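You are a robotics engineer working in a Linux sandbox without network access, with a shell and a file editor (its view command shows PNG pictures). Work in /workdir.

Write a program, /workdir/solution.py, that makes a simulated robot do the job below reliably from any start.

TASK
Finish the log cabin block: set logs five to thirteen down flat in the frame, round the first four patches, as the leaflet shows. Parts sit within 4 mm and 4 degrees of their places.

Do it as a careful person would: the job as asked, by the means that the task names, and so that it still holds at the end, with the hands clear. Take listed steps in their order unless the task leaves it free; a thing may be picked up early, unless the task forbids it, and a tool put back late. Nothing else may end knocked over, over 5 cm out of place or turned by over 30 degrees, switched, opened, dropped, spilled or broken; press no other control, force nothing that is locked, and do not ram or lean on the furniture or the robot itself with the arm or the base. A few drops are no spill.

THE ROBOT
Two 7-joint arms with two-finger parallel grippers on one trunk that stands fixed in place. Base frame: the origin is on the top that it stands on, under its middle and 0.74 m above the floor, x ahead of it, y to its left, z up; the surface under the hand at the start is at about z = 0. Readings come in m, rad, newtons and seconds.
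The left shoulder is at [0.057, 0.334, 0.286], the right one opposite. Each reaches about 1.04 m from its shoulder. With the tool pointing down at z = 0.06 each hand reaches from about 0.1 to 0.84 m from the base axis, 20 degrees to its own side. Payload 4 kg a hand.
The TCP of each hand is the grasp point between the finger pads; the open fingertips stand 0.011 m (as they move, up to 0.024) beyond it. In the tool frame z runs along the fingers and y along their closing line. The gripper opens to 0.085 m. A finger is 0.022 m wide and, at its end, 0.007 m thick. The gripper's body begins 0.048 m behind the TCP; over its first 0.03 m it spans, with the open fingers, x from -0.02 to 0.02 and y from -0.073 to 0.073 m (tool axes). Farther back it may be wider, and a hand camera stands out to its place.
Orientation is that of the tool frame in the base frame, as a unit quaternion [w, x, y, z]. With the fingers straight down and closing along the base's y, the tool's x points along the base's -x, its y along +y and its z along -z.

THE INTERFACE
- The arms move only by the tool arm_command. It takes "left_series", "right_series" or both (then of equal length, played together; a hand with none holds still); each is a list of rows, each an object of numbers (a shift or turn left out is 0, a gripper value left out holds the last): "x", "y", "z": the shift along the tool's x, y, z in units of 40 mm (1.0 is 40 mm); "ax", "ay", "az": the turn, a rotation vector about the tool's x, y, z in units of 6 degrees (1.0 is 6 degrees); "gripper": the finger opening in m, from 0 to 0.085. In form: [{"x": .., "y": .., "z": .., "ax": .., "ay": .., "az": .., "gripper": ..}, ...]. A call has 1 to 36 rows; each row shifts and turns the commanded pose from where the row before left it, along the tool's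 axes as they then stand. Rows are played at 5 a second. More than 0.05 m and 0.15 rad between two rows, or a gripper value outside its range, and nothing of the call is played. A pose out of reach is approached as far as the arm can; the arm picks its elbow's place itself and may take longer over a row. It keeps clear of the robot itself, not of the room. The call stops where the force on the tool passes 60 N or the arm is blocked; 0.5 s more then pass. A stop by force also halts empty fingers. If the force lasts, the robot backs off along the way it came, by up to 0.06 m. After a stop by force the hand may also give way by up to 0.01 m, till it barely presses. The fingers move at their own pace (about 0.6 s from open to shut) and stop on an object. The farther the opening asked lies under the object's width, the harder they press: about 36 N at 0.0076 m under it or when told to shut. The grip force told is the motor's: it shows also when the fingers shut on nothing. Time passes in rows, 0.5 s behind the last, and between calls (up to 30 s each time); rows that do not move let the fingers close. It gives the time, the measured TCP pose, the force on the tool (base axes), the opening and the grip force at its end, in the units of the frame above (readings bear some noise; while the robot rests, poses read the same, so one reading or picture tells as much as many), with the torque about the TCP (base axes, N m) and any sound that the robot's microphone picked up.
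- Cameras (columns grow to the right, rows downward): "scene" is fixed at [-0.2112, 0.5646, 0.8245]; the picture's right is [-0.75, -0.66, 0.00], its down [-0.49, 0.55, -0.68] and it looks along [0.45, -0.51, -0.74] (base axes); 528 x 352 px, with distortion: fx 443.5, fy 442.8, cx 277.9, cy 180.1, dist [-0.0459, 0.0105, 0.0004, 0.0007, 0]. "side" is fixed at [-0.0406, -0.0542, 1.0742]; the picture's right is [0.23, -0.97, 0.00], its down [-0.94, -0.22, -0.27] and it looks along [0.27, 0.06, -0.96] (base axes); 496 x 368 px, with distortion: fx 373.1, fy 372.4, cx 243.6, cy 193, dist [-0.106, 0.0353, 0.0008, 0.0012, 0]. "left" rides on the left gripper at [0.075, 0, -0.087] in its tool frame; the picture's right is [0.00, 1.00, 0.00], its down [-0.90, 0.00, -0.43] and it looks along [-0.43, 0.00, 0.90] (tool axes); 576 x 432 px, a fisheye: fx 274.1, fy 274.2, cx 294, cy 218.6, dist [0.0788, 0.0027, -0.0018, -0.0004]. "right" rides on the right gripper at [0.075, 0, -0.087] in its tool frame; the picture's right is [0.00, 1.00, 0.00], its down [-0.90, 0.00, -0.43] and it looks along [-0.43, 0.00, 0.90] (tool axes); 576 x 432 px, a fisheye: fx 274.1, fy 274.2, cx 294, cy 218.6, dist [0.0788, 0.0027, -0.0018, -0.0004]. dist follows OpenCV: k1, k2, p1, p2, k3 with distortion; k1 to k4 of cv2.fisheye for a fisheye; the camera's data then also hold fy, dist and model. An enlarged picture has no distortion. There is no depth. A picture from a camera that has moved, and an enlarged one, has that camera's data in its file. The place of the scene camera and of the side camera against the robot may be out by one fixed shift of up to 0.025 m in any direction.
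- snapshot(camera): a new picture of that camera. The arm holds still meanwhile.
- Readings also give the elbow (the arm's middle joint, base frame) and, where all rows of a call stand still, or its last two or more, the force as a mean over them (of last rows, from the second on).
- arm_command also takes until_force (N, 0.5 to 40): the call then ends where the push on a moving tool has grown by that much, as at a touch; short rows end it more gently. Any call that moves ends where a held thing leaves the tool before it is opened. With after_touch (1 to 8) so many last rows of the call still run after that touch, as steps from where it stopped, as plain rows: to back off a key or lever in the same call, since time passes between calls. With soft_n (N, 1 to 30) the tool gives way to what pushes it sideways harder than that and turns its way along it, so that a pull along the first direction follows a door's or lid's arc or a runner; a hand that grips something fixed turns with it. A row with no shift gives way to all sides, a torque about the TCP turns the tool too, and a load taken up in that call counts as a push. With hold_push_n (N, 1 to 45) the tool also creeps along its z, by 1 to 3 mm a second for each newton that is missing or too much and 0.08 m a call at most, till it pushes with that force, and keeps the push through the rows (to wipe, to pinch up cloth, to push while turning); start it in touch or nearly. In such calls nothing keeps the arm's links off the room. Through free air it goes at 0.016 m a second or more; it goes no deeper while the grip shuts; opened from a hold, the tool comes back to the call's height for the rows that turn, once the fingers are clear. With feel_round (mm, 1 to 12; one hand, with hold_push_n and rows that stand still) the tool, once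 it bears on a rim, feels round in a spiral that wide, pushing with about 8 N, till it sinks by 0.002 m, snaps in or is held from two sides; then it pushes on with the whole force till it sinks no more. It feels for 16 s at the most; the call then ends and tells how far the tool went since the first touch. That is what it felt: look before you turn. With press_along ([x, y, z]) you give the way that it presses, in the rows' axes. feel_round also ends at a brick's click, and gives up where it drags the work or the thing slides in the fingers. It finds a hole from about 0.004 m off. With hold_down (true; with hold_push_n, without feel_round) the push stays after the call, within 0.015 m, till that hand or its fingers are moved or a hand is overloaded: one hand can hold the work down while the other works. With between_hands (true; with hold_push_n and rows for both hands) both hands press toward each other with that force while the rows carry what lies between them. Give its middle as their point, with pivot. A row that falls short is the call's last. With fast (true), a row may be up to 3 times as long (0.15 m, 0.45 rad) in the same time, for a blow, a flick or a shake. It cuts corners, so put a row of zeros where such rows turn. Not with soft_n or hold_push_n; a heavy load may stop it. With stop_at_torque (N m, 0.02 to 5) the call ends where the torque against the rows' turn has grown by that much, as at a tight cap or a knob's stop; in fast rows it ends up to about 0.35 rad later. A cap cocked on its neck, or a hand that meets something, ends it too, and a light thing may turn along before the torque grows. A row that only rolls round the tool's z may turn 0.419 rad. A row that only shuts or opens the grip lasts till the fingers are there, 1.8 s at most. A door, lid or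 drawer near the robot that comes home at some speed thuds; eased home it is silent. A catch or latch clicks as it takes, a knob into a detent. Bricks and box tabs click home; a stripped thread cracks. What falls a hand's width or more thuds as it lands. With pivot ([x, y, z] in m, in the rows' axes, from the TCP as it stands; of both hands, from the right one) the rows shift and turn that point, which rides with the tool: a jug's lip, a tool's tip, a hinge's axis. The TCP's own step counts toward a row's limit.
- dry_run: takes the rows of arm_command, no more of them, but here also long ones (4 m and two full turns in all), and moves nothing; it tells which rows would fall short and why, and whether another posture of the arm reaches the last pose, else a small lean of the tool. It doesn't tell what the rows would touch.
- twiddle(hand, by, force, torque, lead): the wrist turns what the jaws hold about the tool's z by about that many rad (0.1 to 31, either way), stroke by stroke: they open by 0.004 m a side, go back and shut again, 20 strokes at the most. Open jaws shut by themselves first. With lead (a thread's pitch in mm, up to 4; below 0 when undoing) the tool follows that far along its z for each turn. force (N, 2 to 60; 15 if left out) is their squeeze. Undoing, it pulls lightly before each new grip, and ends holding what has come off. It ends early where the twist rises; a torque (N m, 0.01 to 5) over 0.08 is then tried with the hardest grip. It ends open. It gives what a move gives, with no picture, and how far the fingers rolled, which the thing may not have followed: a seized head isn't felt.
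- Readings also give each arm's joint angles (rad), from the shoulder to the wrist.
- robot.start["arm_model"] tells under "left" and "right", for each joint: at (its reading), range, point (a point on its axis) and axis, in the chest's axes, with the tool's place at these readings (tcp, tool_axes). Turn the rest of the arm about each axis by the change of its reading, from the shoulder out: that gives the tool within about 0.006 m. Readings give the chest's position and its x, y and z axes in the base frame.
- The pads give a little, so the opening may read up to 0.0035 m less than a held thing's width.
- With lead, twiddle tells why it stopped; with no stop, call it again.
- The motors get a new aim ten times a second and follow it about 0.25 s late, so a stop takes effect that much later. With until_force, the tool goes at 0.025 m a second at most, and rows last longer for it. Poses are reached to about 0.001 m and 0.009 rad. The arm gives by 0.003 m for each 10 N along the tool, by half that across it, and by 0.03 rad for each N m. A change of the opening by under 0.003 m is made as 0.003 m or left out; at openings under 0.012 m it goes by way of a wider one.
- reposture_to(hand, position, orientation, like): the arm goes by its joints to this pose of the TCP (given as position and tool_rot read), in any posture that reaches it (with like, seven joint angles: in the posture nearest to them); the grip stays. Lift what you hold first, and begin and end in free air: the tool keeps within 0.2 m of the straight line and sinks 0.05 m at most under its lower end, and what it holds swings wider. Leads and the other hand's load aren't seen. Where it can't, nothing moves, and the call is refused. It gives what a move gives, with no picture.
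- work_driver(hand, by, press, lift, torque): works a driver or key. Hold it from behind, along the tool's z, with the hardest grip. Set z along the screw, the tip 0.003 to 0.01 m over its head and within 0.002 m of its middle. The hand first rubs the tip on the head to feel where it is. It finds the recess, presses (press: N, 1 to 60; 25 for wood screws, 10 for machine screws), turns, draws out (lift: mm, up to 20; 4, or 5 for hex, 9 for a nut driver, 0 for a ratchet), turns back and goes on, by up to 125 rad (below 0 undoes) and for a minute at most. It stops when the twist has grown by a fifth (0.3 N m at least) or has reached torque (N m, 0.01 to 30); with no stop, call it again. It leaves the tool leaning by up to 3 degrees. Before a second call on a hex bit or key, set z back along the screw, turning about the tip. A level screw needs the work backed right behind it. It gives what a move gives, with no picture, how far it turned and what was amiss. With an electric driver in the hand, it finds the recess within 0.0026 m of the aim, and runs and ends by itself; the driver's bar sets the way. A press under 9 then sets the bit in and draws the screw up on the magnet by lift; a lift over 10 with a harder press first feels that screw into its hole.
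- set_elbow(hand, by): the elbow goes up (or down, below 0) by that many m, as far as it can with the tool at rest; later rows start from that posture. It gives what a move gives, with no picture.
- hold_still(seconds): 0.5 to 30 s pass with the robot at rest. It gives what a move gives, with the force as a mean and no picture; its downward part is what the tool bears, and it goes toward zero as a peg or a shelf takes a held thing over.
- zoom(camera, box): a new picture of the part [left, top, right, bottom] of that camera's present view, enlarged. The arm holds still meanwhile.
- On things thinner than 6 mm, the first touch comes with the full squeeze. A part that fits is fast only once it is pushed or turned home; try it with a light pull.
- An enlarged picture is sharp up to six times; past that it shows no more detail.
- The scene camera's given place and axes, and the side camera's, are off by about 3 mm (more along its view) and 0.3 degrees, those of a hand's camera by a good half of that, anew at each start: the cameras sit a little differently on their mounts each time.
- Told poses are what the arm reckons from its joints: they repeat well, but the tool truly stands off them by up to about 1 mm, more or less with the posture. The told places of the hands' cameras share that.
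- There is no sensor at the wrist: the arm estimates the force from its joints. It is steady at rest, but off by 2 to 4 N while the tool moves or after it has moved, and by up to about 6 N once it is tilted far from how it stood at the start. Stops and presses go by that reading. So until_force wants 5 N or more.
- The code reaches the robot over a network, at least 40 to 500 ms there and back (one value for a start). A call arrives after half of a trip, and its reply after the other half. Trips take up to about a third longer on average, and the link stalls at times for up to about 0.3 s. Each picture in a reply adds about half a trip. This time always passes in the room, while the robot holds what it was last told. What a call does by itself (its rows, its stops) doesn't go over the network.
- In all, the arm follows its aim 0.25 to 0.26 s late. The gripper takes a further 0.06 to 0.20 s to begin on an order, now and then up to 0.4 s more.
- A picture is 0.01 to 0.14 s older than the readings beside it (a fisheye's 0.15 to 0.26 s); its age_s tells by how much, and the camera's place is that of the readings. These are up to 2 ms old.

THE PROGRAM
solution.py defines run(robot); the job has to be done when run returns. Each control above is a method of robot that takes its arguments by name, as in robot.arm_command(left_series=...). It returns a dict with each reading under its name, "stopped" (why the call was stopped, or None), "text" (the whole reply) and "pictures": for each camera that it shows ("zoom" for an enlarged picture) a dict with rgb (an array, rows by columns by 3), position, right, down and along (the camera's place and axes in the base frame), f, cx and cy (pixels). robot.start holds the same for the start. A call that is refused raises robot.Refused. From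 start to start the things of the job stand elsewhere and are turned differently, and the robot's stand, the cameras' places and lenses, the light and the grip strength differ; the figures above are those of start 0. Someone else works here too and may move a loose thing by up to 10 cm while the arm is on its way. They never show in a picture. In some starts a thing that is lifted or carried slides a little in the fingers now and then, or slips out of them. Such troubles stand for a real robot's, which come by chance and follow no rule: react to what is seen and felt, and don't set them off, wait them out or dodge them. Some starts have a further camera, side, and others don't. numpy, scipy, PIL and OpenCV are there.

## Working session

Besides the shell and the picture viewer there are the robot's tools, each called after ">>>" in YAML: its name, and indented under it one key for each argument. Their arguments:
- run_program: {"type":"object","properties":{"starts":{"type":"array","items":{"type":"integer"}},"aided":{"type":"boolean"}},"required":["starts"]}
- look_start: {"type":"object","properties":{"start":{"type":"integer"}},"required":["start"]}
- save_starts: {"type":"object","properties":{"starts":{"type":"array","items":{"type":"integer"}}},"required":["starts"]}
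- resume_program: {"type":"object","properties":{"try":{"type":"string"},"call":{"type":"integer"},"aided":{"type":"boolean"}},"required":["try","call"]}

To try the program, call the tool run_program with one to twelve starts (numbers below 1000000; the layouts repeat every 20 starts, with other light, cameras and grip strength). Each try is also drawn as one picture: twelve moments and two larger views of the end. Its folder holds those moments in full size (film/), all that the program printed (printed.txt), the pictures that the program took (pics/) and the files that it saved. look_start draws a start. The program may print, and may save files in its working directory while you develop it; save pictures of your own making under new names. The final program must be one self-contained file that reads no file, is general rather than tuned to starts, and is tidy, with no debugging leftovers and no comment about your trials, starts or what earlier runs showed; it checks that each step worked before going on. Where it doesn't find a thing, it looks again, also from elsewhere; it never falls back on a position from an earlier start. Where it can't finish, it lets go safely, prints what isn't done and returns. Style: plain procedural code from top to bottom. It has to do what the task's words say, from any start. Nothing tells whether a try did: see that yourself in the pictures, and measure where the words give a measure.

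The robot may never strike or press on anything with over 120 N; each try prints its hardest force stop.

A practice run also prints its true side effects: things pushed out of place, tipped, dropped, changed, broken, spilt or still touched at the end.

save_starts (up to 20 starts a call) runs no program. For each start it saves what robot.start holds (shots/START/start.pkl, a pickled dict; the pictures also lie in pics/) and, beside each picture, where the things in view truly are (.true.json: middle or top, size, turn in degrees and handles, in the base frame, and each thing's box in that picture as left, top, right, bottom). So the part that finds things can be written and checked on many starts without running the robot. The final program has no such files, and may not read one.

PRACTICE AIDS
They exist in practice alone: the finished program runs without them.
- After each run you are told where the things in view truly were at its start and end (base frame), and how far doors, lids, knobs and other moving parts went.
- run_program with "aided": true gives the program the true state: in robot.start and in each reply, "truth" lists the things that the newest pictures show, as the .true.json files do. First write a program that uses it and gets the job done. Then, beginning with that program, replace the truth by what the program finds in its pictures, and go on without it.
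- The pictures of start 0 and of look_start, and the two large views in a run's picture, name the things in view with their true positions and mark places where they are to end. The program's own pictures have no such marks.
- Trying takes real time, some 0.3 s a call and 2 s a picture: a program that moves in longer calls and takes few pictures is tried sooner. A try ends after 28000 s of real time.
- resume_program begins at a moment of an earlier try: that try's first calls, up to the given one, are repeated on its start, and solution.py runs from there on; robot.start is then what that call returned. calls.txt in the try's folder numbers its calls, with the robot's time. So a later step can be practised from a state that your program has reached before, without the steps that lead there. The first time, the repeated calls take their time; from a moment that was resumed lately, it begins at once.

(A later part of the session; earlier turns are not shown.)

```bash
cd /workdir; sed -n '151,300p' tab.txt
```

```text
   plain log            [0.442, -0.426, 0.016] [0.196, 0.031, 0.016] -92.0 0 [0.008, 0.024] 
   log cabin leaflet    [0.629, -0.13, 0.133] [0.42, 0.193, 0.265] -90.0 0 [0.0, 0.265] 
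   teal log tray        [0.349, -0.43, 0.006] [0.26, 0.31, 0.011] -90.0 0 [0.0, 0.011] 
   blue log tray        [0.348, 0.161, 0.006] [0.26, 0.31, 0.011] -87.0 0 [0.0, 0.011] 
--- 11 ['scene', 'right', 'left', 'side'] [0.4299, 0.1637, 0.3537] [0.445, -0.1163, 0.2962] [0.0, 0.0, 1.0, 0.0] [0.0, 0.0, 1.0, 0.0] [0.0, 0.0, 0.2857] [0.059, 0.3353, 0.0] [0.0605, -0.3354, 0.0]
   block frame          [0.357, -0.029, 0.017] [0.263, 0.263, 0.034] -82.0 0 [0.0, 0.034] 
   pale flowered log    [0.442, 0.289, 0.016] [0.133, 0.031, 0.016] -100.0 0 [0.008, 0.024] 
   dark striped log     [0.318, 0.332, 0.016] [0.196, 0.031, 0.016] -90.0 0 [0.008, 0.024] 
   dotted log           [0.38, 0.325, 0.016] [0.101, 0.031, 0.016] -88.0 0 [0.008, 0.024] 
   pale striped log     [0.143, 0.265, 0.008] [0.164, 0.031, 0.016] 89.0 0 [0.0, 0.016] 
   checked log          [0.504, 0.329, 0.016] [0.133, 0.031, 0.016] -88.0 0 [0.008, 0.024] 
   flowered log         [0.125, -0.108, 0.008] [0.164, 0.031, 0.016] -66.0 0 [0.0, 0.016] 
   pale dotted log      [0.318, -0.326, 0.016] [0.101, 0.031, 0.016] -91.0 0 [0.008, 0.024] 
   dark leafy log       [0.38, -0.334, 0.016] [0.228, 0.031, 0.016] -90.0 0 [0.008, 0.024] 
   plain log            [0.442, -0.326, 0.016] [0.196, 0.031, 0.016] -92.0 0 [0.008, 0.024] 
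   log cabin leaflet    [0.631, -0.038, 0.133] [0.42, 0.193, 0.265] -90.0 0 [0.0, 0.265] 
   teal log tray        [0.349, -0.33, 0.006] [0.26, 0.31, 0.011] -90.0 0 [0.0, 0.011] 
   blue log tray        [0.38, 0.329, 0.006] [0.26, 0.31, 0.011] -89.0 0 [0.0, 0.011] 
--- 12 ['scene', 'right', 'left', 'side'] [0.5432, -0.0132, 0.3418] [0.4197, -0.3458, 0.3345] [0.0, -0.001, 1.0, 0.0] [0.001, 0.0, 1.0, 0.0] [0.0001, 0.0, 0.2857] [0.063, 0.3345, 0.0] [0.0648, -0.3276, 0.0]
   block frame          [0.37, -0.126, 0.017] [0.263, 0.263, 0.034] 93.0 0 [0.0, 0.034] 
   pale flowered log    [0.049, 0.161, 0.008] [0.133, 0.031, 0.016] -116.0 0 [0.0, 0.016] 
   dark striped log     [0.287, 0.174, 0.016] [0.196, 0.031, 0.016] -91.0 0 [0.008, 0.024] 
   dotted log           [0.349, 0.166, 0.016] [0.101, 0.031, 0.016] -89.0 0 [0.008, 0.024] 
   pale striped log     [0.411, 0.174, 0.016] [0.164, 0.031, 0.016] -92.0 0 [0.008, 0.024] 
   checked log          [0.473, 0.166, 0.016] [0.133, 0.031, 0.016] -89.0 0 [0.008, 0.024] 
   flowered log         [0.247, -0.427, 0.016] [0.164, 0.031, 0.016] 85.0 0 [0.008, 0.024] 
   pale dotted log      [0.295, -0.45, 0.016] [0.101, 0.031, 0.016] -101.0 0 [0.008, 0.024] 
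   dark leafy log       [0.355, -0.468, 0.016] [0.228, 0.031, 0.016] -99.0 0 [0.008, 0.024] 
   plain log            [0.418, -0.471, 0.016] [0.196, 0.031, 0.016] -102.0 0 [0.008, 0.024] 
   log cabin leaflet    [0.629, -0.147, 0.133] [0.42, 0.193, 0.265] -89.0 0 [0.0, 0.265] 
   teal log tray        [0.325, -0.459, 0.006] [0.26, 0.31, 0.011] -100.0 0 [0.0, 0.011] 
   blue log tray        [0.349, 0.17, 0.006] [0.26, 0.31, 0.011] -90.0 0 [0.0, 0.011] 
--- 13 ['scene', 'right', 'left', 'side'] [0.4478, 0.1056, 0.3012] [0.4531, -0.2997, 0.3086] [0.0, -0.001, 1.0, 0.0] [0.0, 0.0, 1.0, 0.0] [-0.0, 0.0001, 0.2858] [0.0607, 0.3353, 0.0] [0.0561, -0.3338, 0.0]
   block frame          [0.298, -0.037, 0.017] [0.263, 0.263, 0.034] -86.0 0 [0.0, 0.034] 
   pale flowered log    [0.093, 0.206, 0.008] [0.133, 0.031, 0.016] 41.0 0 [0.0, 0.016] 
   dark striped log     [0.287, 0.274, 0.016] [0.196, 0.031, 0.016] -91.0 0 [0.008, 0.024] 
   dotted log           [0.349, 0.266, 0.016] [0.101, 0.031, 0.016] -89.0 0 [0.008, 0.024] 
   pale striped log     [0.411, 0.274, 0.016] [0.164, 0.031, 0.016] -92.0 0 [0.008, 0.024] 
   checked log          [0.473, 0.266, 0.016] [0.133, 0.031, 0.016] -89.0 0 [0.008, 0.024] 
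   flowered log         [0.246, -0.373, 0.016] [0.164, 0.031, 0.016] -88.0 0 [0.008, 0.024] 
   pale dotted log      [0.308, -0.365, 0.016] [0.101, 0.031, 0.016] -91.0 0 [0.008, 0.024] 
   dark leafy log       [0.37, -0.372, 0.016] [0.228, 0.031, 0.016] -89.0 0 [0.008, 0.024] 
   plain log            [0.444, -0.379, 0.016] [0.196, 0.031, 0.016] 74.0 0 [0.008, 0.024] 
   log cabin leaflet    [0.628, -0.058, 0.133] [0.42, 0.193, 0.265] -87.0 0 [0.0, 0.265] 
   teal log tray        [0.339, -0.368, 0.006] [0.26, 0.31, 0.011] -90.0 0 [0.0, 0.011] 
   blue log tray        [0.349, 0.27, 0.006] [0.26, 0.31, 0.011] -90.0 0 [0.0, 0.011] 
--- 14 ['scene', 'right', 'left', 'side'] [0.3655, 0.0895, 0.3466] [0.3794, -0.2599, 0.3519] [0.0, 0.0, 1.0, 0.0] [0.001, -0.001, 1.0, 0.0] [0.0, 0.0001, 0.2858] [0.0623, 0.3349, 0.0] [0.0646, -0.3272, 0.0]
   block frame          [0.368, -0.07, 0.017] [0.263, 0.263, 0.034] -95.0 0 [0.0, 0.034] 
   pale flowered log    [0.11, 0.037, 0.008] [0.133, 0.031, 0.016] 108.0 0 [0.0, 0.016] 
   dark striped log     [0.287, 0.224, 0.016] [0.196, 0.031, 0.016] -91.0 0 [0.008, 0.024] 
   dotted log           [0.349, 0.216, 0.016] [0.101, 0.031, 0.016] -90.0 0 [0.008, 0.024] 
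   pale striped log     [0.411, 0.224, 0.016] [0.164, 0.031, 0.016] -92.0 0 [0.008, 0.024] 
   checked log          [0.473, 0.216, 0.016] [0.133, 0.031, 0.016] -89.0 0 [0.008, 0.024] 
   flowered log         [0.256, -0.37, 0.016] [0.164, 0.031, 0.016] -92.0 0 [0.008, 0.024] 
   pale dotted log      [0.319, -0.366, 0.016] [0.101, 0.031, 0.016] -95.0 0 [0.008, 0.024] 
   dark leafy log       [0.38, -0.378, 0.016] [0.228, 0.031, 0.016] -93.0 0 [0.008, 0.024] 
   plain log            [0.442, -0.375, 0.016] [0.196, 0.031, 0.016] -96.0 0 [0.008, 0.024] 
   teal log tray        [0.349, -0.372, 0.006] [0.26, 0.31, 0.011] -94.0 0 [0.0, 0.011] 
   blue log tray        [0.349, 0.22, 0.006] [0.26, 0.31, 0.011] -90.0 0 [0.0, 0.011] 
   log cabin leaflet    [0.63, -0.077, 0.133] [0.42, 0.193, 0.265] -91.0 0 [0.0, 0.265] 
--- 15 ['scene', 'right', 'left', 'side'] [0.4578, 0.0426, 0.2602] [0.5129, -0.5139, 0.2511] [0.0, 0.0, 1.0, 0.0] [0.001, 0.0, 1.0, 0.0] [-0.0, 0.0, 0.286] [0.0622, 0.3349, 0.0] [0.0603, -0.3354, 0.0]
   block frame          [0.311, -0.122, 0.017] [0.263, 0.263, 0.034] -92.0 0 [0.0, 0.034] 
   pale flowered log    [0.087, 0.197, 0.008] [0.133, 0.031, 0.016] -103.0 0 [0.0, 0.016] 
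   dark striped log     [0.287, 0.174, 0.016] [0.196, 0.031, 0.016] -91.0 0 [0.008, 0.024] 
   dotted log           [0.349, 0.166, 0.016] [0.101, 0.031, 0.016] -89.0 0 [0.008, 0.024] 
   pale striped log     [0.411, 0.174, 0.016] [0.164, 0.031, 0.016] -92.0 0 [0.008, 0.024] 
   checked log          [0.573, 0.14, 0.008] [0.133, 0.031, 0.016] -18.0 0 [0.0, 0.016] 
   flowered log         [0.236, -0.449, 0.016] [0.164, 0.031, 0.016] -80.0 0 [0.008, 0.024] 
   pale dotted log      [0.296, -0.432, 0.016] [0.101, 0.031, 0.016] -83.0 0 [0.008, 0.024] 
   dark leafy log       [0.359, -0.431, 0.016] [0.228, 0.031, 0.016] -81.0 0 [0.008, 0.024] 
   plain log            [0.419, -0.415, 0.016] [0.196, 0.031, 0.016] -84.0 0 [0.008, 0.024] 
   log cabin leaflet    [0.63, -0.121, 0.133] [0.42, 0.193, 0.265] -91.0 0 [0.0, 0.265] 
   blue log tray        [0.349, 0.17, 0.006] [0.26, 0.31, 0.011] -90.0 0 [0.0, 0.011] 
   teal log tray        [0.328, -0.432, 0.006] [0.26, 0.31, 0.011] -82.0 0 [0.0, 0.011] 
--- 16 ['scene', 'right', 'left', 'side'] [0.4508, 0.0919, 0.2602] [0.4558, -0.2957, 0.2773] [0.0, 0.0, 1.0, 0.0] [0.0, -0.001, 1.0, -0.001] [-0.0, 0.0001, 0.2858] [0.0611, 0.3353, 0.0] [0.0562, -0.3338, 0.0]
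   block frame          [0.368, -0.028, 0.017] [0.263, 0.263, 0.034] -94.0 0 [0.0, 0.034] 
   pale flowered log    [0.211, 0.257, 0.016] [0.133, 0.031, 0.016] -86.0 0 [0.008, 0.024] 
   dark striped log     [0.272, 0.268, 0.016] [0.196, 0.031, 0.016] -89.0 0 [0.008, 0.024] 
   dotted log           [0.332, 0.306, 0.016] [0.101, 0.031, 0.016] 94.0 0 [0.008, 0.024] 
   pale striped log     [0.395, 0.204, 0.016] [0.164, 0.031, 0.016] 16.0 0 [0.008, 0.024] 
   checked log          [0.554, 0.343, 0.008] [0.133, 0.031, 0.016] -108.0 0 [0.0, 0.016] 
   flowered log         [0.233, -0.352, 0.016] [0.164, 0.031, 0.016] -92.0 0 [0.008, 0.024] 
   pale dotted log      [0.295, -0.348, 0.016] [0.101, 0.031, 0.016] -95.0 0 [0.008, 0.024] 
   dark leafy log       [0.357, -0.36, 0.016] [0.228, 0.031, 0.016] -93.0 0 [0.008, 0.024] 
   plain log            [0.419, -0.356, 0.016] [0.196, 0.031, 0.016] -96.0 0 [0.008, 0.024] 
   log cabin leaflet    [0.63, -0.053, 0.133] [0.42, 0.193, 0.265] -90.0 0 [0.0, 0.265] 
   teal log tray        [0.326, -0.354, 0.006] [0.26, 0.31, 0.011] -94.0 0 [0.0, 0.011] 
   blue log tray        [0.334, 0.266, 0.006] [0.26, 0.31, 0.011] -88.0 0 [0.0, 0.011] 
--- 17 ['scene', 'right', 'left', 'side'] [0.4336, 0.1521, 0.3092] [0.4503, -0.3044, 0.3299] [0.0, 0.0, 1.0, 0.0] [0.0, 0.0, 1.0, 0.0] [0.0001, -0.0001, 0.2859] [0.0599, 0.3354, 0.0] [0.0561, -0.3337, 0.0]
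   block frame          [0.349, -0.043, 0.017] [0.263, 0.263, 0.034] -89.0 0 [0.0, 0.034] 
   pale flowered log    [0.164, 0.182, 0.008] [0.133, 0.031, 0.016] 78.0 0 [0.0, 0.016] 
   dark striped log     [0.287, 0.295, 0.016] [0.196, 0.031, 0.016] -90.0 0 [0.008, 0.024] 
   dotted log           [0.349, 0.288, 0.016] [0.101, 0.031, 0.016] -89.0 0 [0.008, 0.024] 
   pale striped log     [0.434, 0.255, 0.016] [0.164, 0.031, 0.016] 102.0 0 [0.008, 0.024] 
   checked log          [0.236, 0.267, 0.016] [0.133, 0.031, 0.016] -93.0 0 [0.008, 0.024] 
   flowered log         [0.245, -0.338, 0.016] [0.164, 0.031, 0.016] -102.0 0 [0.008, 0.024] 
   pale dotted log      [0.307, -0.344, 0.016] [0.101, 0.031, 0.016] -104.0 0 [0.008, 0.024] 
   dark leafy log       [0.366, -0.367, 0.016] [0.228, 0.031, 0.016] -103.0 0 [0.008, 0.024] 
   plain log            [0.428, -0.373, 0.016] [0.196, 0.031, 0.016] -105.0 0 [0.008, 0.024] 
   blue log tray        [0.349, 0.292, 0.006] [0.26, 0.31, 0.011] -89.0 0 [0.0, 0.011] 
   log cabin leaflet    [0.629, -0.03, 0.133] [0.42, 0.193, 0.265] -90.0 0 [0.0, 0.265] 
   teal log tray        [0.337, -0.356, 0.006] [0.26, 0.31, 0.011] -103.0 0 [0.0, 0.011] 
--- 18 ['scene', 'right', 'left', 'side'] [0.5384, 0.0753, 0.3124] [0.358, -0.2878, 0.3512] [0.0, 0.0, 1.0, 0.0] [-0.001, -0.001, 1.0, 0.001] [-0.0001, -0.0001, 0.2859] [0.0614, 0.3352, 0.0] [0.065, -0.3279, 0.0]
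   block frame          [0.349, -0.113, 0.017] [0.263, 0.263, 0.034] -90.0 0 [0.0, 0.034] 
   pale flowered log    [0.091, 0.187, 0.008] [0.133, 0.031, 0.016] -108.0 0 [0.0, 0.016] 
   dark striped log     [0.287, 0.174, 0.016] [0.196, 0.031, 0.016] -91.0 0 [0.008, 0.024] 
   dotted log           [0.349, 0.166, 0.016] [0.101, 0.031, 0.016] -90.0 0 [0.008, 0.024] 
   pale striped log     [0.411, 0.174, 0.016] [0.164, 0.031, 0.016] -92.0 0 [0.008, 0.024] 
   checked log          [0.473, 0.166, 0.016] [0.133, 0.031, 0.016] -89.0 0 [0.008, 0.024] 
   flowered log         [0.246, -0.432, 0.016] [0.164, 0.031, 0.016] -86.0 0 [0.008, 0.024] 
   pale dotted log      [0.307, -0.421, 0.016] [0.101, 0.031, 0.016] -88.0 0 [0.008, 0.024] 
   dark leafy log       [0.37, -0.425, 0.016] [0.228, 0.031, 0.016] -87.0 0 [0.008, 0.024] 
   plain log            [0.431, -0.414, 0.016] [0.196, 0.031, 0.016] -89.0 0 [0.008, 0.024] 
   log cabin leaflet    [0.632, -0.127, 0.133] [0.42, 0.193, 0.265] -89.0 0 [0.0, 0.265] 
   teal log tray        [0.338, -0.423, 0.006] [0.26, 0.31, 0.011] -87.0 0 [0.0, 0.011] 
   blue log tray        [0.349, 0.17, 0.006] [0.26, 0.31, 0.011] -90.0 0 [0.0, 0.011] 
--- 19 ['scene', 'right', 'left', 'side'] [0.4456, 0.1134, 0.3229] [0.489, -0.2379, 0.3183] [0.0, 0.0, 1.0, 0.0] [0.0, 0.001, 1.0, 0.0] [-0.0, -0.0002, 0.2857] [0.0606, 0.3353, 0.0] [0.0577, -0.3348, 0.0]
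   block frame          [0.366, -0.036, 0.017] [0.263, 0.263, 0.034] -95.0 0 [0.0, 0.034] 
   pale flowered log    [0.076, 0.168, 0.008] [0.133, 0.031, 0.016] -123.0 0 [0.0, 0.016] 
   dark striped log     [0.243, 0.261, 0.016] [0.196, 0.031, 0.016] 106.0 0 [0.008, 0.024] 
   dotted log           [0.349, 0.266, 0.016] [0.101, 0.031, 0.016] -89.0 0 [0.008, 0.024] 
   pale striped log     [0.411, 0.274, 0.016] [0.164, 0.031, 0.016] -92.0 0 [0.008, 0.024] 
   checked log          [0.468, 0.316, 0.016] [0.133, 0.031, 0.016] 99.0 0 [0.008, 0.024] 
   flowered log         [0.235, -0.387, 0.016] [0.164, 0.031, 0.016] -81.0 0 [0.008, 0.024] 
   pale dotted log      [0.295, -0.371, 0.016] [0.101, 0.031, 0.016] -83.0 0 [0.008, 0.024] 
   dark leafy log       [0.358, -0.37, 0.016] [0.228, 0.031, 0.016] -82.0 0 [0.008, 0.024] 
   plain log            [0.418, -0.354, 0.016] [0.196, 0.031, 0.016] -84.0 0 [0.008, 0.024] 
   log cabin leaflet    [0.625, -0.05, 0.133] [0.42, 0.193, 0.265] -91.0 0 [0.0, 0.265] 
   blue log tray        [0.349, 0.27, 0.006] [0.26, 0.31, 0.011] -90.0 0 [0.0, 0.011] 
   teal log tray        [0.326, -0.37, 0.006] [0.26, 0.31, 0.011] -82.0 0 [0.0, 0.011] 
```

View /workdir/v/side0.png

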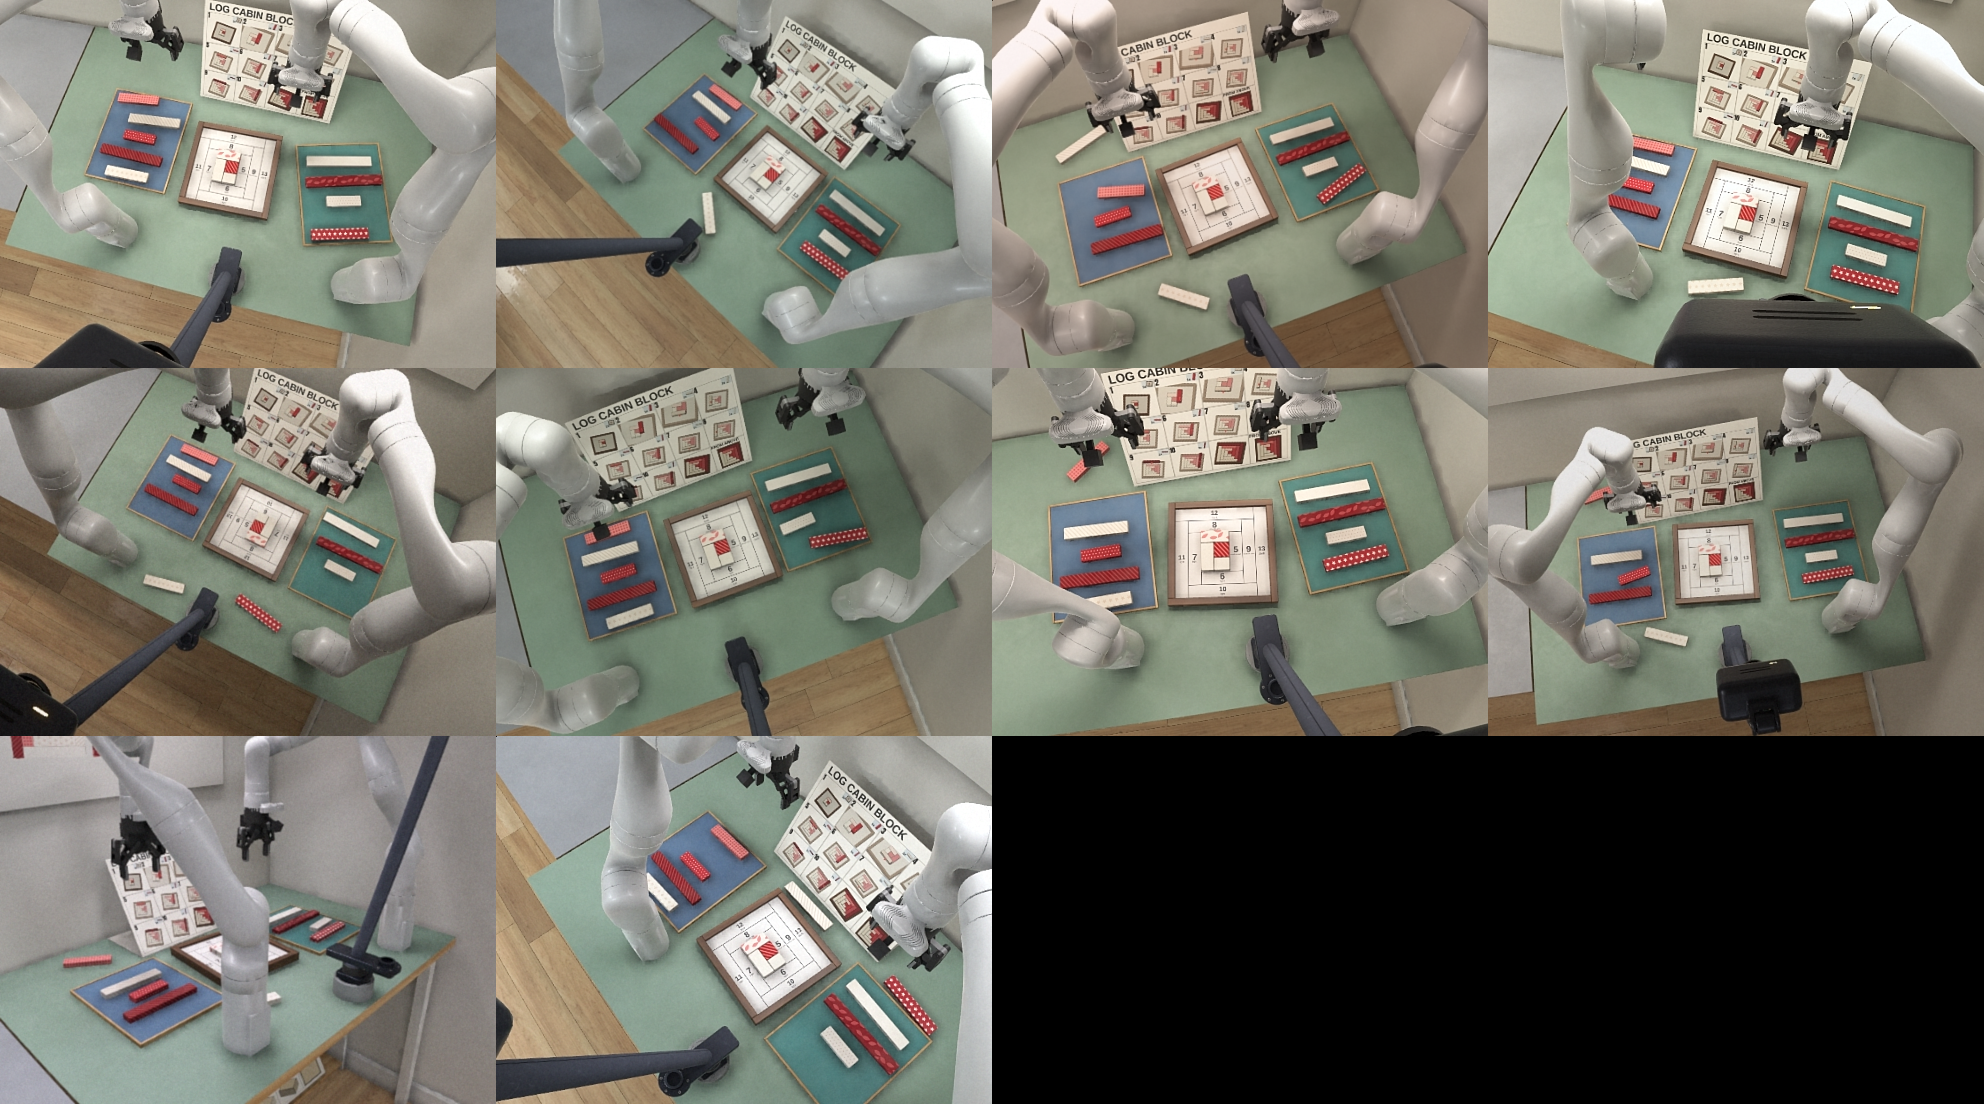

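View /workdir/v/side1.png

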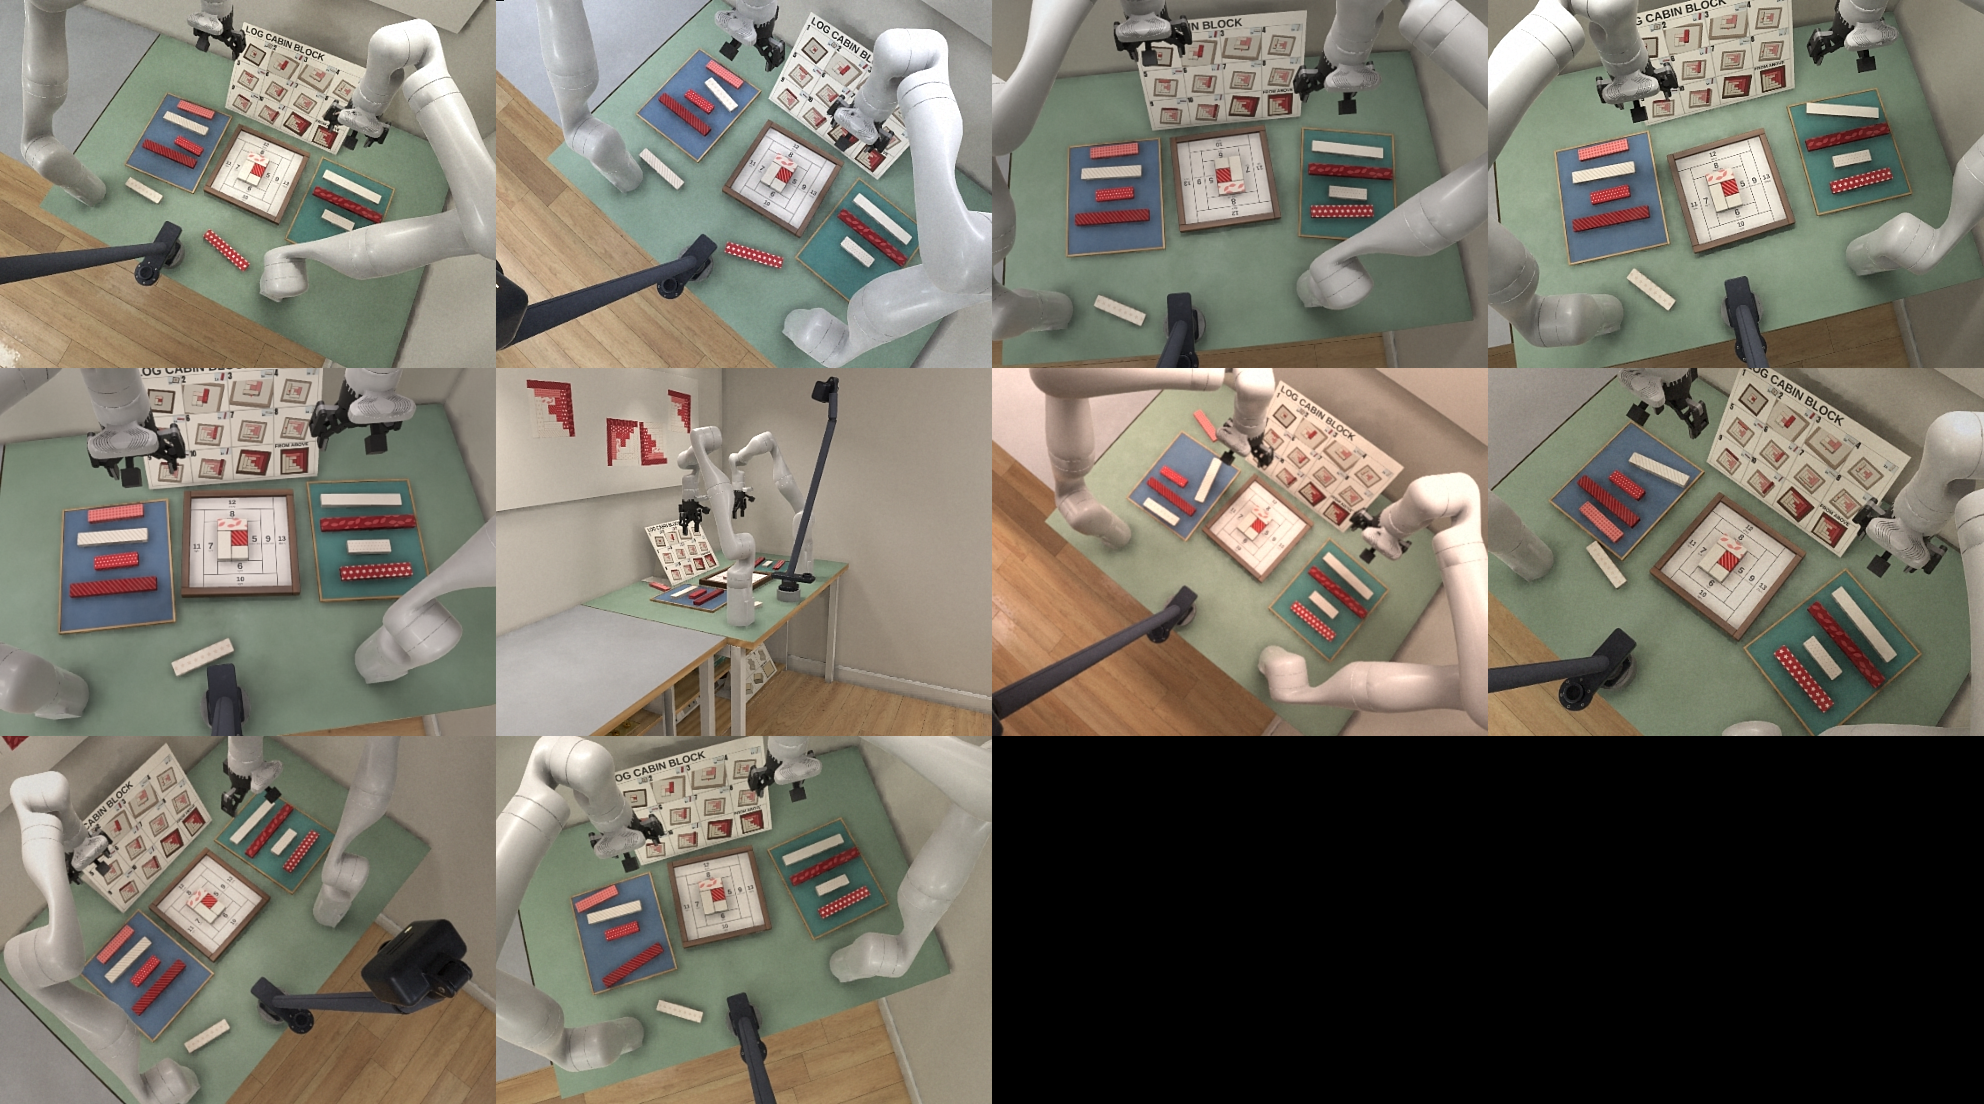

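```bash
cd /workdir; cat > solution.py <<'E'
import numpy as np, cv2, time
from scipy.spatial.transform import Rotation as Rot

def quat_R(q): return Rot.from_quat([q[1],q[2],q[3],q[0]]).as_matrix()
def down(yaw, pitch=0):
    return Rot.from_euler('z',yaw).as_matrix() @ Rot.from_euler('y',pitch).as_matrix()@ np.diag([-1.,1,-1])
def rows_to(p0,R0,p1,R1,grip=None,step=0.04,astep=0.14):
    rv=Rot.from_matrix(R0.T@R1).as_rotvec()
    n=max(1,int(np.ceil(max(np.linalg.norm(p1-p0)/step,np.linalg.norm(rv)/astep))))
    rows=[];R=R0
    for i in range(n):
        d=R.T@(p1-p0)/n/0.04; a=np.degrees(rv/n)/6
        r=dict(x=d[0],y=d[1],z=d[2],ax=a[0],ay=a[1],az=a[2])
        if grip is not None: r['gripper']=grip
        rows.append({k:float(v) for k,v in r.items()})
        R=R@Rot.from_rotvec(rv/n).as_matrix()
    return rows
def run(robot):
    s=robot.start
    def go(hand,p,R,grip=None):
        nonlocal s
        rows=rows_to(np.array(s[hand+'_position']),quat_R(s[hand+'_tool_rot']),np.array(p),R,grip)
        t=time.time()
        s=robot.arm_command(**{hand+'_series':rows})
        print(time.time()-t, list(s), list(s.get('pictures',{}))); print(s['text'])
    go('left',[0.42,0.42,0.3],down(0))
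    go('right',[0.38,0.015,0.22],down(0,-0.45))
    r=robot.snapshot(camera='right'); print(r['text'],list(r))
    for box in ([100,30,480,315],[120,100,300,235],[280,100,460,235]):
        r=robot.zoom(camera='right',box=box); print(r['text'],{k:(v if k!='rgb' else v.shape) for k,v in r['pictures']['zoom'].items()})
    go('right',[0.38,0.064,0.16],down(0,0))
    r=robot.snapshot(camera='right')
    r=robot.zoom(camera='right',box=[130,0,450,240])
    go('right',[0.40,0.064,0.18],down(0,0.44))
    r=robot.snapshot(camera='right')
    r=robot.zoom(camera='right',box=[100,50,480,335])
    r=robot.dry_run(right_series=[dict(az=30.)]); print(r)
E
```

```text
(no output)
```

>>> run_program:
  starts: [0]
  aided: true

```text
start 0: the program ran to its end; ended at 8 s after 13 calls; force stops 0; side effects: none; picture: runs/003_start0/film.png
truly, at the start (base frame, m): block frame middle [0.314, 0.064, 0.017], turned -88.0 degrees; pale flowered log middle [0.225, 0.366, 0.016], turned -88.0 degrees; dark striped log middle [0.287, 0.374, 0.016], turned -91.0 degrees; dotted log middle [0.349, 0.366, 0.016], turned -89.0 degrees; pale striped log middle [0.412, 0.338, 0.016], turned -85.0 degrees; checked log middle [0.475, 0.412, 0.016], turned 97.0 degrees; flowered log middle [0.194, -0.281, 0.016], turned 105.0 degrees; pale dotted log middle [0.292, -0.276, 0.016], turned -76.0 degrees; dark leafy log middle [0.354, -0.267, 0.016], turned -74.0 degrees; plain log middle [0.412, -0.243, 0.016], turned -77.0 degrees; log cabin leaflet middle [0.633, 0.015, 0.133], turned -90.0 degrees; blue log tray middle [0.349, 0.37, 0.006], turned -90.0 degrees; teal log tray middle [0.323, -0.272, 0.006], turned -75.0 degrees
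truly, at the end (base frame, m): block frame middle [0.314, 0.064, 0.017], turned -88.0 degrees; pale flowered log middle [0.225, 0.366, 0.016], turned -88.0 degrees; dark striped log middle [0.287, 0.374, 0.016], turned -91.0 degrees; dotted log middle [0.349, 0.366, 0.016], turned -89.0 degrees; pale striped log middle [0.412, 0.338, 0.016], turned -85.0 degrees; checked log middle [0.475, 0.412, 0.016], turned 97.0 degrees; flowered log middle [0.194, -0.281, 0.016], turned 105.0 degrees; pale dotted log middle [0.292, -0.276, 0.016], turned -76.0 degrees; dark leafy log middle [0.354, -0.267, 0.016], turned -74.0 degrees; plain log middle [0.412, -0.243, 0.016], turned -77.0 degrees; log cabin leaflet middle [0.633, 0.015, 0.133], turned -90.0 degrees; blue log tray middle [0.349, 0.37, 0.006], turned -90.0 degrees; teal log tray middle [0.323, -0.272, 0.006], turned -75.0 degrees
0.1249, 0.517, 0.6571]
right_position: [0.3995, 0.0633, 0.1809]
right_tool_rot: [-0.217, 0.0, 0.976, 0.002]
right_force: [-0.1, 0.6, 0.7]
right_ft_torque: [-0.04, -0.25, 0.0]
right_width: 0.0851
right_grasp_force: 0.0
right_joint angles: [0.524, 0.885, -0.396, 1.045, -0.014, 1.553, 2.318]
right_elbow: [0.3439, -0.1729, 0.5539]
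right joints allow a turn about the tool's z of: [5.934, -1.222]
chest position: [-0.0001, 0.0001, 0.2859]
chest axes: [[1.0, 0.0, 0.0], [0.0, 1.0, 0.0], [0.0, 0.0, 1.0]]
{'stopped': None, 'text': 'every row is in reach', 'every row is in reach': '', 'truth': [{'name': 'block frame', 'centre': [0.314, 0.064, 0.017], 'size': [0.263, 0.263, 0.034], 'yaw': -88.0, 'tilt': 0, 'foot_top_z': [0.0, 0.034]}, {'name': 'pale flowered log', 'centre': [0.225, 0.366, 0.016], 'size': [0.133, 0.031, 0.016], 'yaw': -88.0, 'tilt': 0, 'foot_top_z': [0.008, 0.024]}, {'name': 'dark striped log', 'centre': [0.287, 0.374, 0.016], 'size': [0.196, 0.031, 0.016], 'yaw': -91.0, 'tilt': 0, 'foot_top_z': [0.008, 0.024]}, {'name': 'dotted log', 'centre': [0.349, 0.366, 0.016], 'size': [0.101, 0.031, 0.016], 'yaw': -89.0, 'tilt': 0, 'foot_top_z': [0.008, 0.024]}, {'name': 'pale striped log', 'centre': [0.412, 0.338, 0.016], 'size': [0.164, 0.031, 0.016], 'yaw': -85.0, 'tilt': 0, 'foot_top_z': [0.008, 0.024]}, {'name': 'checked log', 'centre': [0.475, 0.412, 0.016], 'size': [0.133, 0.031, 0.016], 'yaw': 97.0, 'tilt': 0, 'foot_top_z': [0.008, 0.024]}, {'name': 'flowered log', 'centre': [0.194, -0.281, 0.016], 'size': [0.164, 0.031, 0.016], 'yaw': 105.0, 'tilt': 0, 'foot_top_z': [0.008, 0.024]}, {'name': 'pale dotted log', 'centre': [0.292, -0.276, 0.016], 'size': [0.101, 0.031, 0.016], 'yaw': -76.0, 'tilt': 0, 'foot_top_z': [0.008, 0.024]}, {'name': 'dark leafy log', 'centre': [0.354, -0.267, 0.016], 'size': [0.228, 0.031, 0.016], 'yaw': -74.0, 'tilt': 0, 'foot_top_z': [0.008, 0.024]}, {'name': 'plain log', 'centre': [0.412, -0.243, 0.016], 'size': [0.196, 0.031, 0.016], 'yaw': -77.0, 'tilt': 0, 'foot_top_z': [0.008, 0.024]}, {'name': 'log cabin leaflet', 'centre': [0.633, 0.015, 0.133], 'size': [0.42,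 0.193, 0.265], 'yaw': -90.0, 'tilt': 0, 'foot_top_z': [0.0, 0.265]}, {'name': 'blue log tray', 'centre': [0.349, 0.37, 0.006], 'size': [0.26, 0.31, 0.011], 'yaw': -90.0, 'tilt': 0, 'foot_top_z': [0.0, 0.011]}, {'name': 'teal log tray', 'centre': [0.323, -0.272, 0.006], 'size': [0.26, 0.31, 0.011], 'yaw': -75.0, 'tilt': 0, 'foot_top_z': [0.0, 0.011]}], 'pictures': {}}
```

```bash
cd /workdir; ls -R runs/003_start0; cat runs/003_start0/calls.txt | cut -c1-200; cut -c1-900 runs/003_start0/printed.txt | head -120
```

```text
runs/003_start0:
calls.txt
film
film.png
pics
printed.txt
solution.py

runs/003_start0/film:
00_0s.png
01_0s.png
02_0s.png
03_5s.png
04_5s.png
05_5s.png
06_5s.png
07_5s.png
08_5s.png
09_8s.png
10_8s.png
11_8s.png

runs/003_start0/pics:
000_left.json
000_left.png
000_right.json
000_right.png
000_scene.json
000_scene.png
000_side.json
000_side.png
003_right.json
003_right.png
004_zoom.json
004_zoom.png
005_zoom.json
005_zoom.png
006_zoom.json
006_zoom.png
009_right.json
009_right.png
010_zoom.json
010_zoom.png
012_right.json
012_right.png
013_zoom.json
013_zoom.png
1 1.5 s arm_command
2 3.1 s arm_command
3 3.2 s snapshot
4 3.4 s zoom
5 3.5 s zoom
6 3.7 s zoom
7 5.3 s arm_command
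8 5.5 s snapshot
9 5.6 s zoom
10 7.1 s arm_command
11 7.2 s snapshot
12 7.4 s zoom
13 7.6 s dry_run
1.3700947761535645 ['stopped', 'text', 'clock', 'left_position', 'left_tool_rot', 'left_force', 'left_ft_torque', 'left_width', 'left_grasp_force', 'left_joint angles', 'left_elbow', 'right_position', 'right_tool_rot', 'right_force', 'right_ft_torque', 'right_width', 'right_grasp_force', 'right_joint angles', 'right_elbow', "left joints allow a turn about the tool's z of", 'chest position', 'chest axes', 'truth', 'pictures'] []
clock: 1.5
left_position: [0.42, 0.42, 0.2999]
left_tool_rot: [0.001, -0.001, 1.0, -0.002]
left_force: [-0.6, 0.6, -0.1]
left_ft_torque: [0.01, 0.0, -0.15]
left_width: 0.0851
left_grasp_force: 0.0
left_joint angles: [-1.187, 0.504, -1.415, 1.67, 0.503, 1.407, 2.845]
left_elbow: [0.124, 0.5171, 0.6571]
right_position: [0.4545, -0.0714, 0.2658]
right_tool_rot: [0.0, 0.0, 1.0, 0.0]
right_force: [0.4, 0.1, 0.4]
right_ft_torque: [-0.01, 0.07, -0.03]
right_width: 0.0851
right_grasp_force: 0.1
right_joint angles: [0.304, 0.459, -0.424, 1.443, 0.192, 1.279, 2.398]
right_elbow: [0.2372, -0.281, 0.664]
left joints allow a turn about the tool's z of: [0.873, -6.283]
chest position: [-0.0001, 0.0001, 0.2859]
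chest axes: [[1.0, 0.0001, 0.0], [-0.0001, 1.0, 0.0], [0.0, 0.0, 1.0]]
1.8600375652313232 ['stopped', 'text', 'clock', 'left_position', 'left_tool_rot', 'left_force', 'left_ft_torque', 'left_width', 'left_grasp_force', 'left_joint angles', 'left_elbow', 'right_position', 'right_tool_rot', 'right_force', 'right_ft_torque', 'right_width', 'right_grasp_force', 'right_joint angles', 'right_elbow', "right joints allow a turn about the tool's z of", 'chest position', 'chest axes', 'truth', 'pictures'] []
clock: 3.1
left_position: [0.4202, 0.4199, 0.3]
left_tool_rot: [-0.001, -0.001, 1.0, -0.001]
left_force: [-0.9, 0.5, -0.1]
left_ft_torque: [-0.15, -0.15, 0.24]
left_width: 0.0851
left_grasp_force: 0.1
left_joint angles: [-1.182, 0.504, -1.412, 1.669, 0.504, 1.41, 2.843]
left_elbow: [0.1249, 0.517, 0.6571]
right_position: [0.3801, 0.0149, 0.2206]
right_tool_rot: [0.223, 0.002, 0.975, -0.002]
right_force: [0.7, -0.8, 1.0]
right_ft_torque: [-0.1, 0.23, 0.06]
right_width: 0.0851
right_grasp_force: 0.1
right_joint angles: [0.998, 0.339, -0.101, 1.861, 0.607, 0.826, 1.655]
right_elbow: [0.1401, -0.2161, 0.6829]
right joints allow a turn about the tool's z of: [5.76, -1.571]
chest position: [-0.0001, 0.0001, 0.2859]
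chest axes: [[1.0, 0.0, 0.0], [0.0, 1.0, 0.0], [0.0, 0.0, 1.0]]
taken ['stopped', 'text', 'taken', 'truth', 'pictures']
1.14 times; it has an f, cx and cy of its own {'position': array([0.2738, 0.0161, 0.2659]), 'right': array([ 0.0027,  1.    , -0.0034]), 'down': array([0.6255, 0.0009, 0.7803]), 'along': array([ 0.7803, -0.0043, -0.6254]), 'f': 311.8, 'cx': 296.0, 'cy': 366.3, 'age_s': 0.217, 'rgb': (576, 576, 3)}
2.72 times; it has an f, cx and cy of its own {'position': array([0.2738, 0.016 , 0.2658]), 'right': array([ 0.0027,  1.    , -0.0034]), 'down': array([0.6256, 0.001 , 0.7802]), 'along': array([ 0.7802, -0.0042, -0.6256]), 'f': 746.5, 'cx': 558.8, 'cy': 453.4, 'age_s': 0.21, 'rgb': (576, 576, 3)}
2.76 times; it has an f, cx and cy of its own {'position': array([0.2739, 0.016 , 0.2658]), 'right': array([ 0.0028,  1.    , -0.0034]), 'down': array([0.6257, 0.0009, 0.7801]), 'along': array([ 0.7801, -0.0043, -0.6257]), 'f': 757.5, 'cx': 40.4, 'cy': 453.9, 'age_s': 0.213, 'rgb': (576, 576, 3)}
1.358722448348999 ['stopped', 'text', 'clock', 'left_position', 'left_tool_rot', 'left_force', 'left_ft_torque', 'left_width', 'left_grasp_force', 'left_joint angles', 'left_elbow', 'right_position', 'right_tool_rot', 'right_force', 'right_ft_torque', 'right_width', 'right_grasp_force', 'right_joint angles', 'right_elbow', "right joints allow a turn about the tool's z of", 'chest position', 'chest axes', 'truth', 'pictures'] []
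clock: 5.3
left_position: [0.4202, 0.4199, 0.3001]
left_tool_rot: [0.0, -0.001, 1.0, 0.0]
left_force: [-0.9, 0.5, -0.1]
left_ft_torque: [-0.14, -0.14, 0.22]
left_width: 0.0851
left_grasp_force: 0.1
left_joint angles: [-1.182, 0.504, -1.412, 1.669, 0.504, 1.408, 2.841]
left_elbow: [0.1249, 0.517, 0.6571]
right_position: [0.3801, 0.0647, 0.1598]
right_tool_rot: [0.001, -0.003, 1.0, 0.002]
right_force: [0.6, -0.7, 0.2]
right_ft_torque: [-0.05, 0.09, 0.12]
right_width: 0.0851
right_grasp_force: 0.0
right_joint angles: [0.71, 0.627, -0.288, 1.506, 0.194, 1.035, 2.101]
right_elbow: [0.2502, -0.1751, 0.6281]
right joints allow a turn about the tool's z of: [6.109, -1.571]
chest position: [-0.0001, 0.0001, 0.2859]
chest axes: [[1.0, 0.0, 0.0], [0.0, 1.0, 0.0], [0.0, 0.0, 1.0]]
1.8139581680297852 ['stopped', 'text', 'clock', 'left_position', 'left_tool_rot', 'left_force', 'left_ft_torque', 'left_width', 'left_grasp_force', 'left_joint angles', 'left_elbow', 'right_position', 'right_tool_rot', 'right_force', 'right_ft_torque', 'right_width', 'right_grasp_force', 'right_joint angles', 'right_elbow', "right joints allow a turn about the tool's z of", 'chest position', 'chest axes', 'truth', 'pictures'] []
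clock: 7.1
left_position: [0.4203, 0.4198, 0.3002]
left_tool_rot: [0.0, -0.001, 1.0, 0.0]
left_force: [-0.8, 0.4, 0.0]
left_ft_torque: [-0.12, -0.14, 0.21]
left_width: 0.0851
left_grasp_force: 0.0
left_joint angles: [-1.182, 0.504, -1.412, 1.669, 0.504, 1.408, 2.841]
left_elbow: [0.1249, 0.517, 0.6571]
right_position: [0.3995, 0.0633, 0.1809]
right_tool_rot: [-0.217, 0.0, 0.976, 0.002]
right_force: [-0.1, 0.6, 0.7]
right_ft_torque: [-0.04, -0.25, 0.0]
right_width: 0.0851
right_grasp_force: 0.0
right_joint angles: [0.524, 0.885, -0.396, 1.045, -0.014, 1.553, 2.318]
right_elbow: [0.3439, -0.1729, 0.5539]
right joints allow a turn about the tool's z of: [5.934, -1.222]
chest position: [-0.0001, 0.0001, 0.2859]
chest axes: [[1.0, 0.0, 0.0], [0.0, 1.0, 0.0], [0.0, 0.0, 1.0]]
{'stopped': None, 'text': 'every row is in reach', 'every row is in reach': '', 'truth': [{'name': 'block frame', 'centre': [0.314, 0.064, 0.017], 'size': [0.263, 0.263, 0.034], 'yaw': -88.0, 'tilt': 0, 'foot_top_z': [0.0, 0.034]}, {'name': 'pale flowered log', 'centre': [0.225, 0.366, 0.016], 'size': [0.133, 0.031, 0.016], 'yaw': -88.0, 'tilt': 0, 'foot_top_z': [0.008, 0.024]}, {'name': 'dark striped log', 'centre': [0.287, 0.374, 0.016], 'size': [0.196, 0.031, 0.016], 'yaw': -91.0, 'tilt': 0, 'foot_top_z': [0.008, 0.024]}, {'name': 'dotted log', 'centre': [0.349, 0.366, 0.016], 'size': [0.101, 0.031, 0.016], 'yaw': -89.0, 'tilt': 0, 'foot_top_z': [0.008, 0.024]}, {'name': 'pale striped log', 'centre': [0.412, 0.338, 0.016], 'size': [0.164, 0.031, 0.016], 'yaw': -85.0, 'tilt': 0, 'foot_top_z': [0.008, 0.024]}, {'name': 'checked log', 'centre': [0.475, 0.412, 0.016], 'size': [0.133, 0.03
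```

View /workdir/runs/003_start0/film.png

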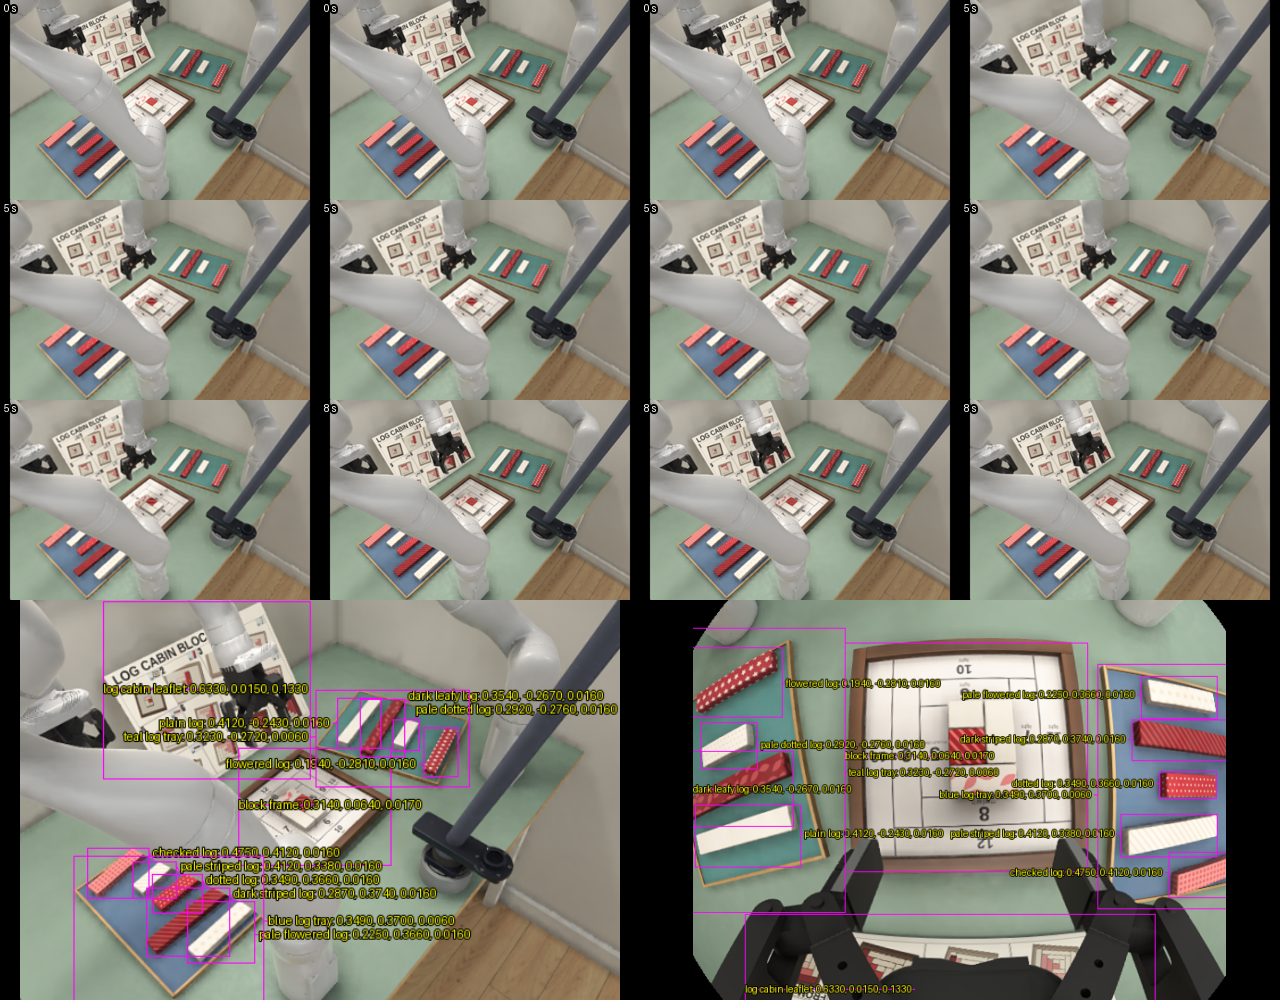

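```bash
cd /workdir; python3 -c "
import cv2,numpy as np
p='runs/003_start0/pics/'
r=lambda n: cv2.rotate(cv2.imread(p+n+'.png'),cv2.ROTATE_180)
cv2.imwrite('v/a.png',np.vstack([np.hstack([r('004_zoom'),r('006_zoom'),r('005_zoom')]),np.hstack([r('010_zoom'),r('013_zoom'),cv2.resize(r('009_right'),(576,576))])]))
"
```

```text
(no output)
```

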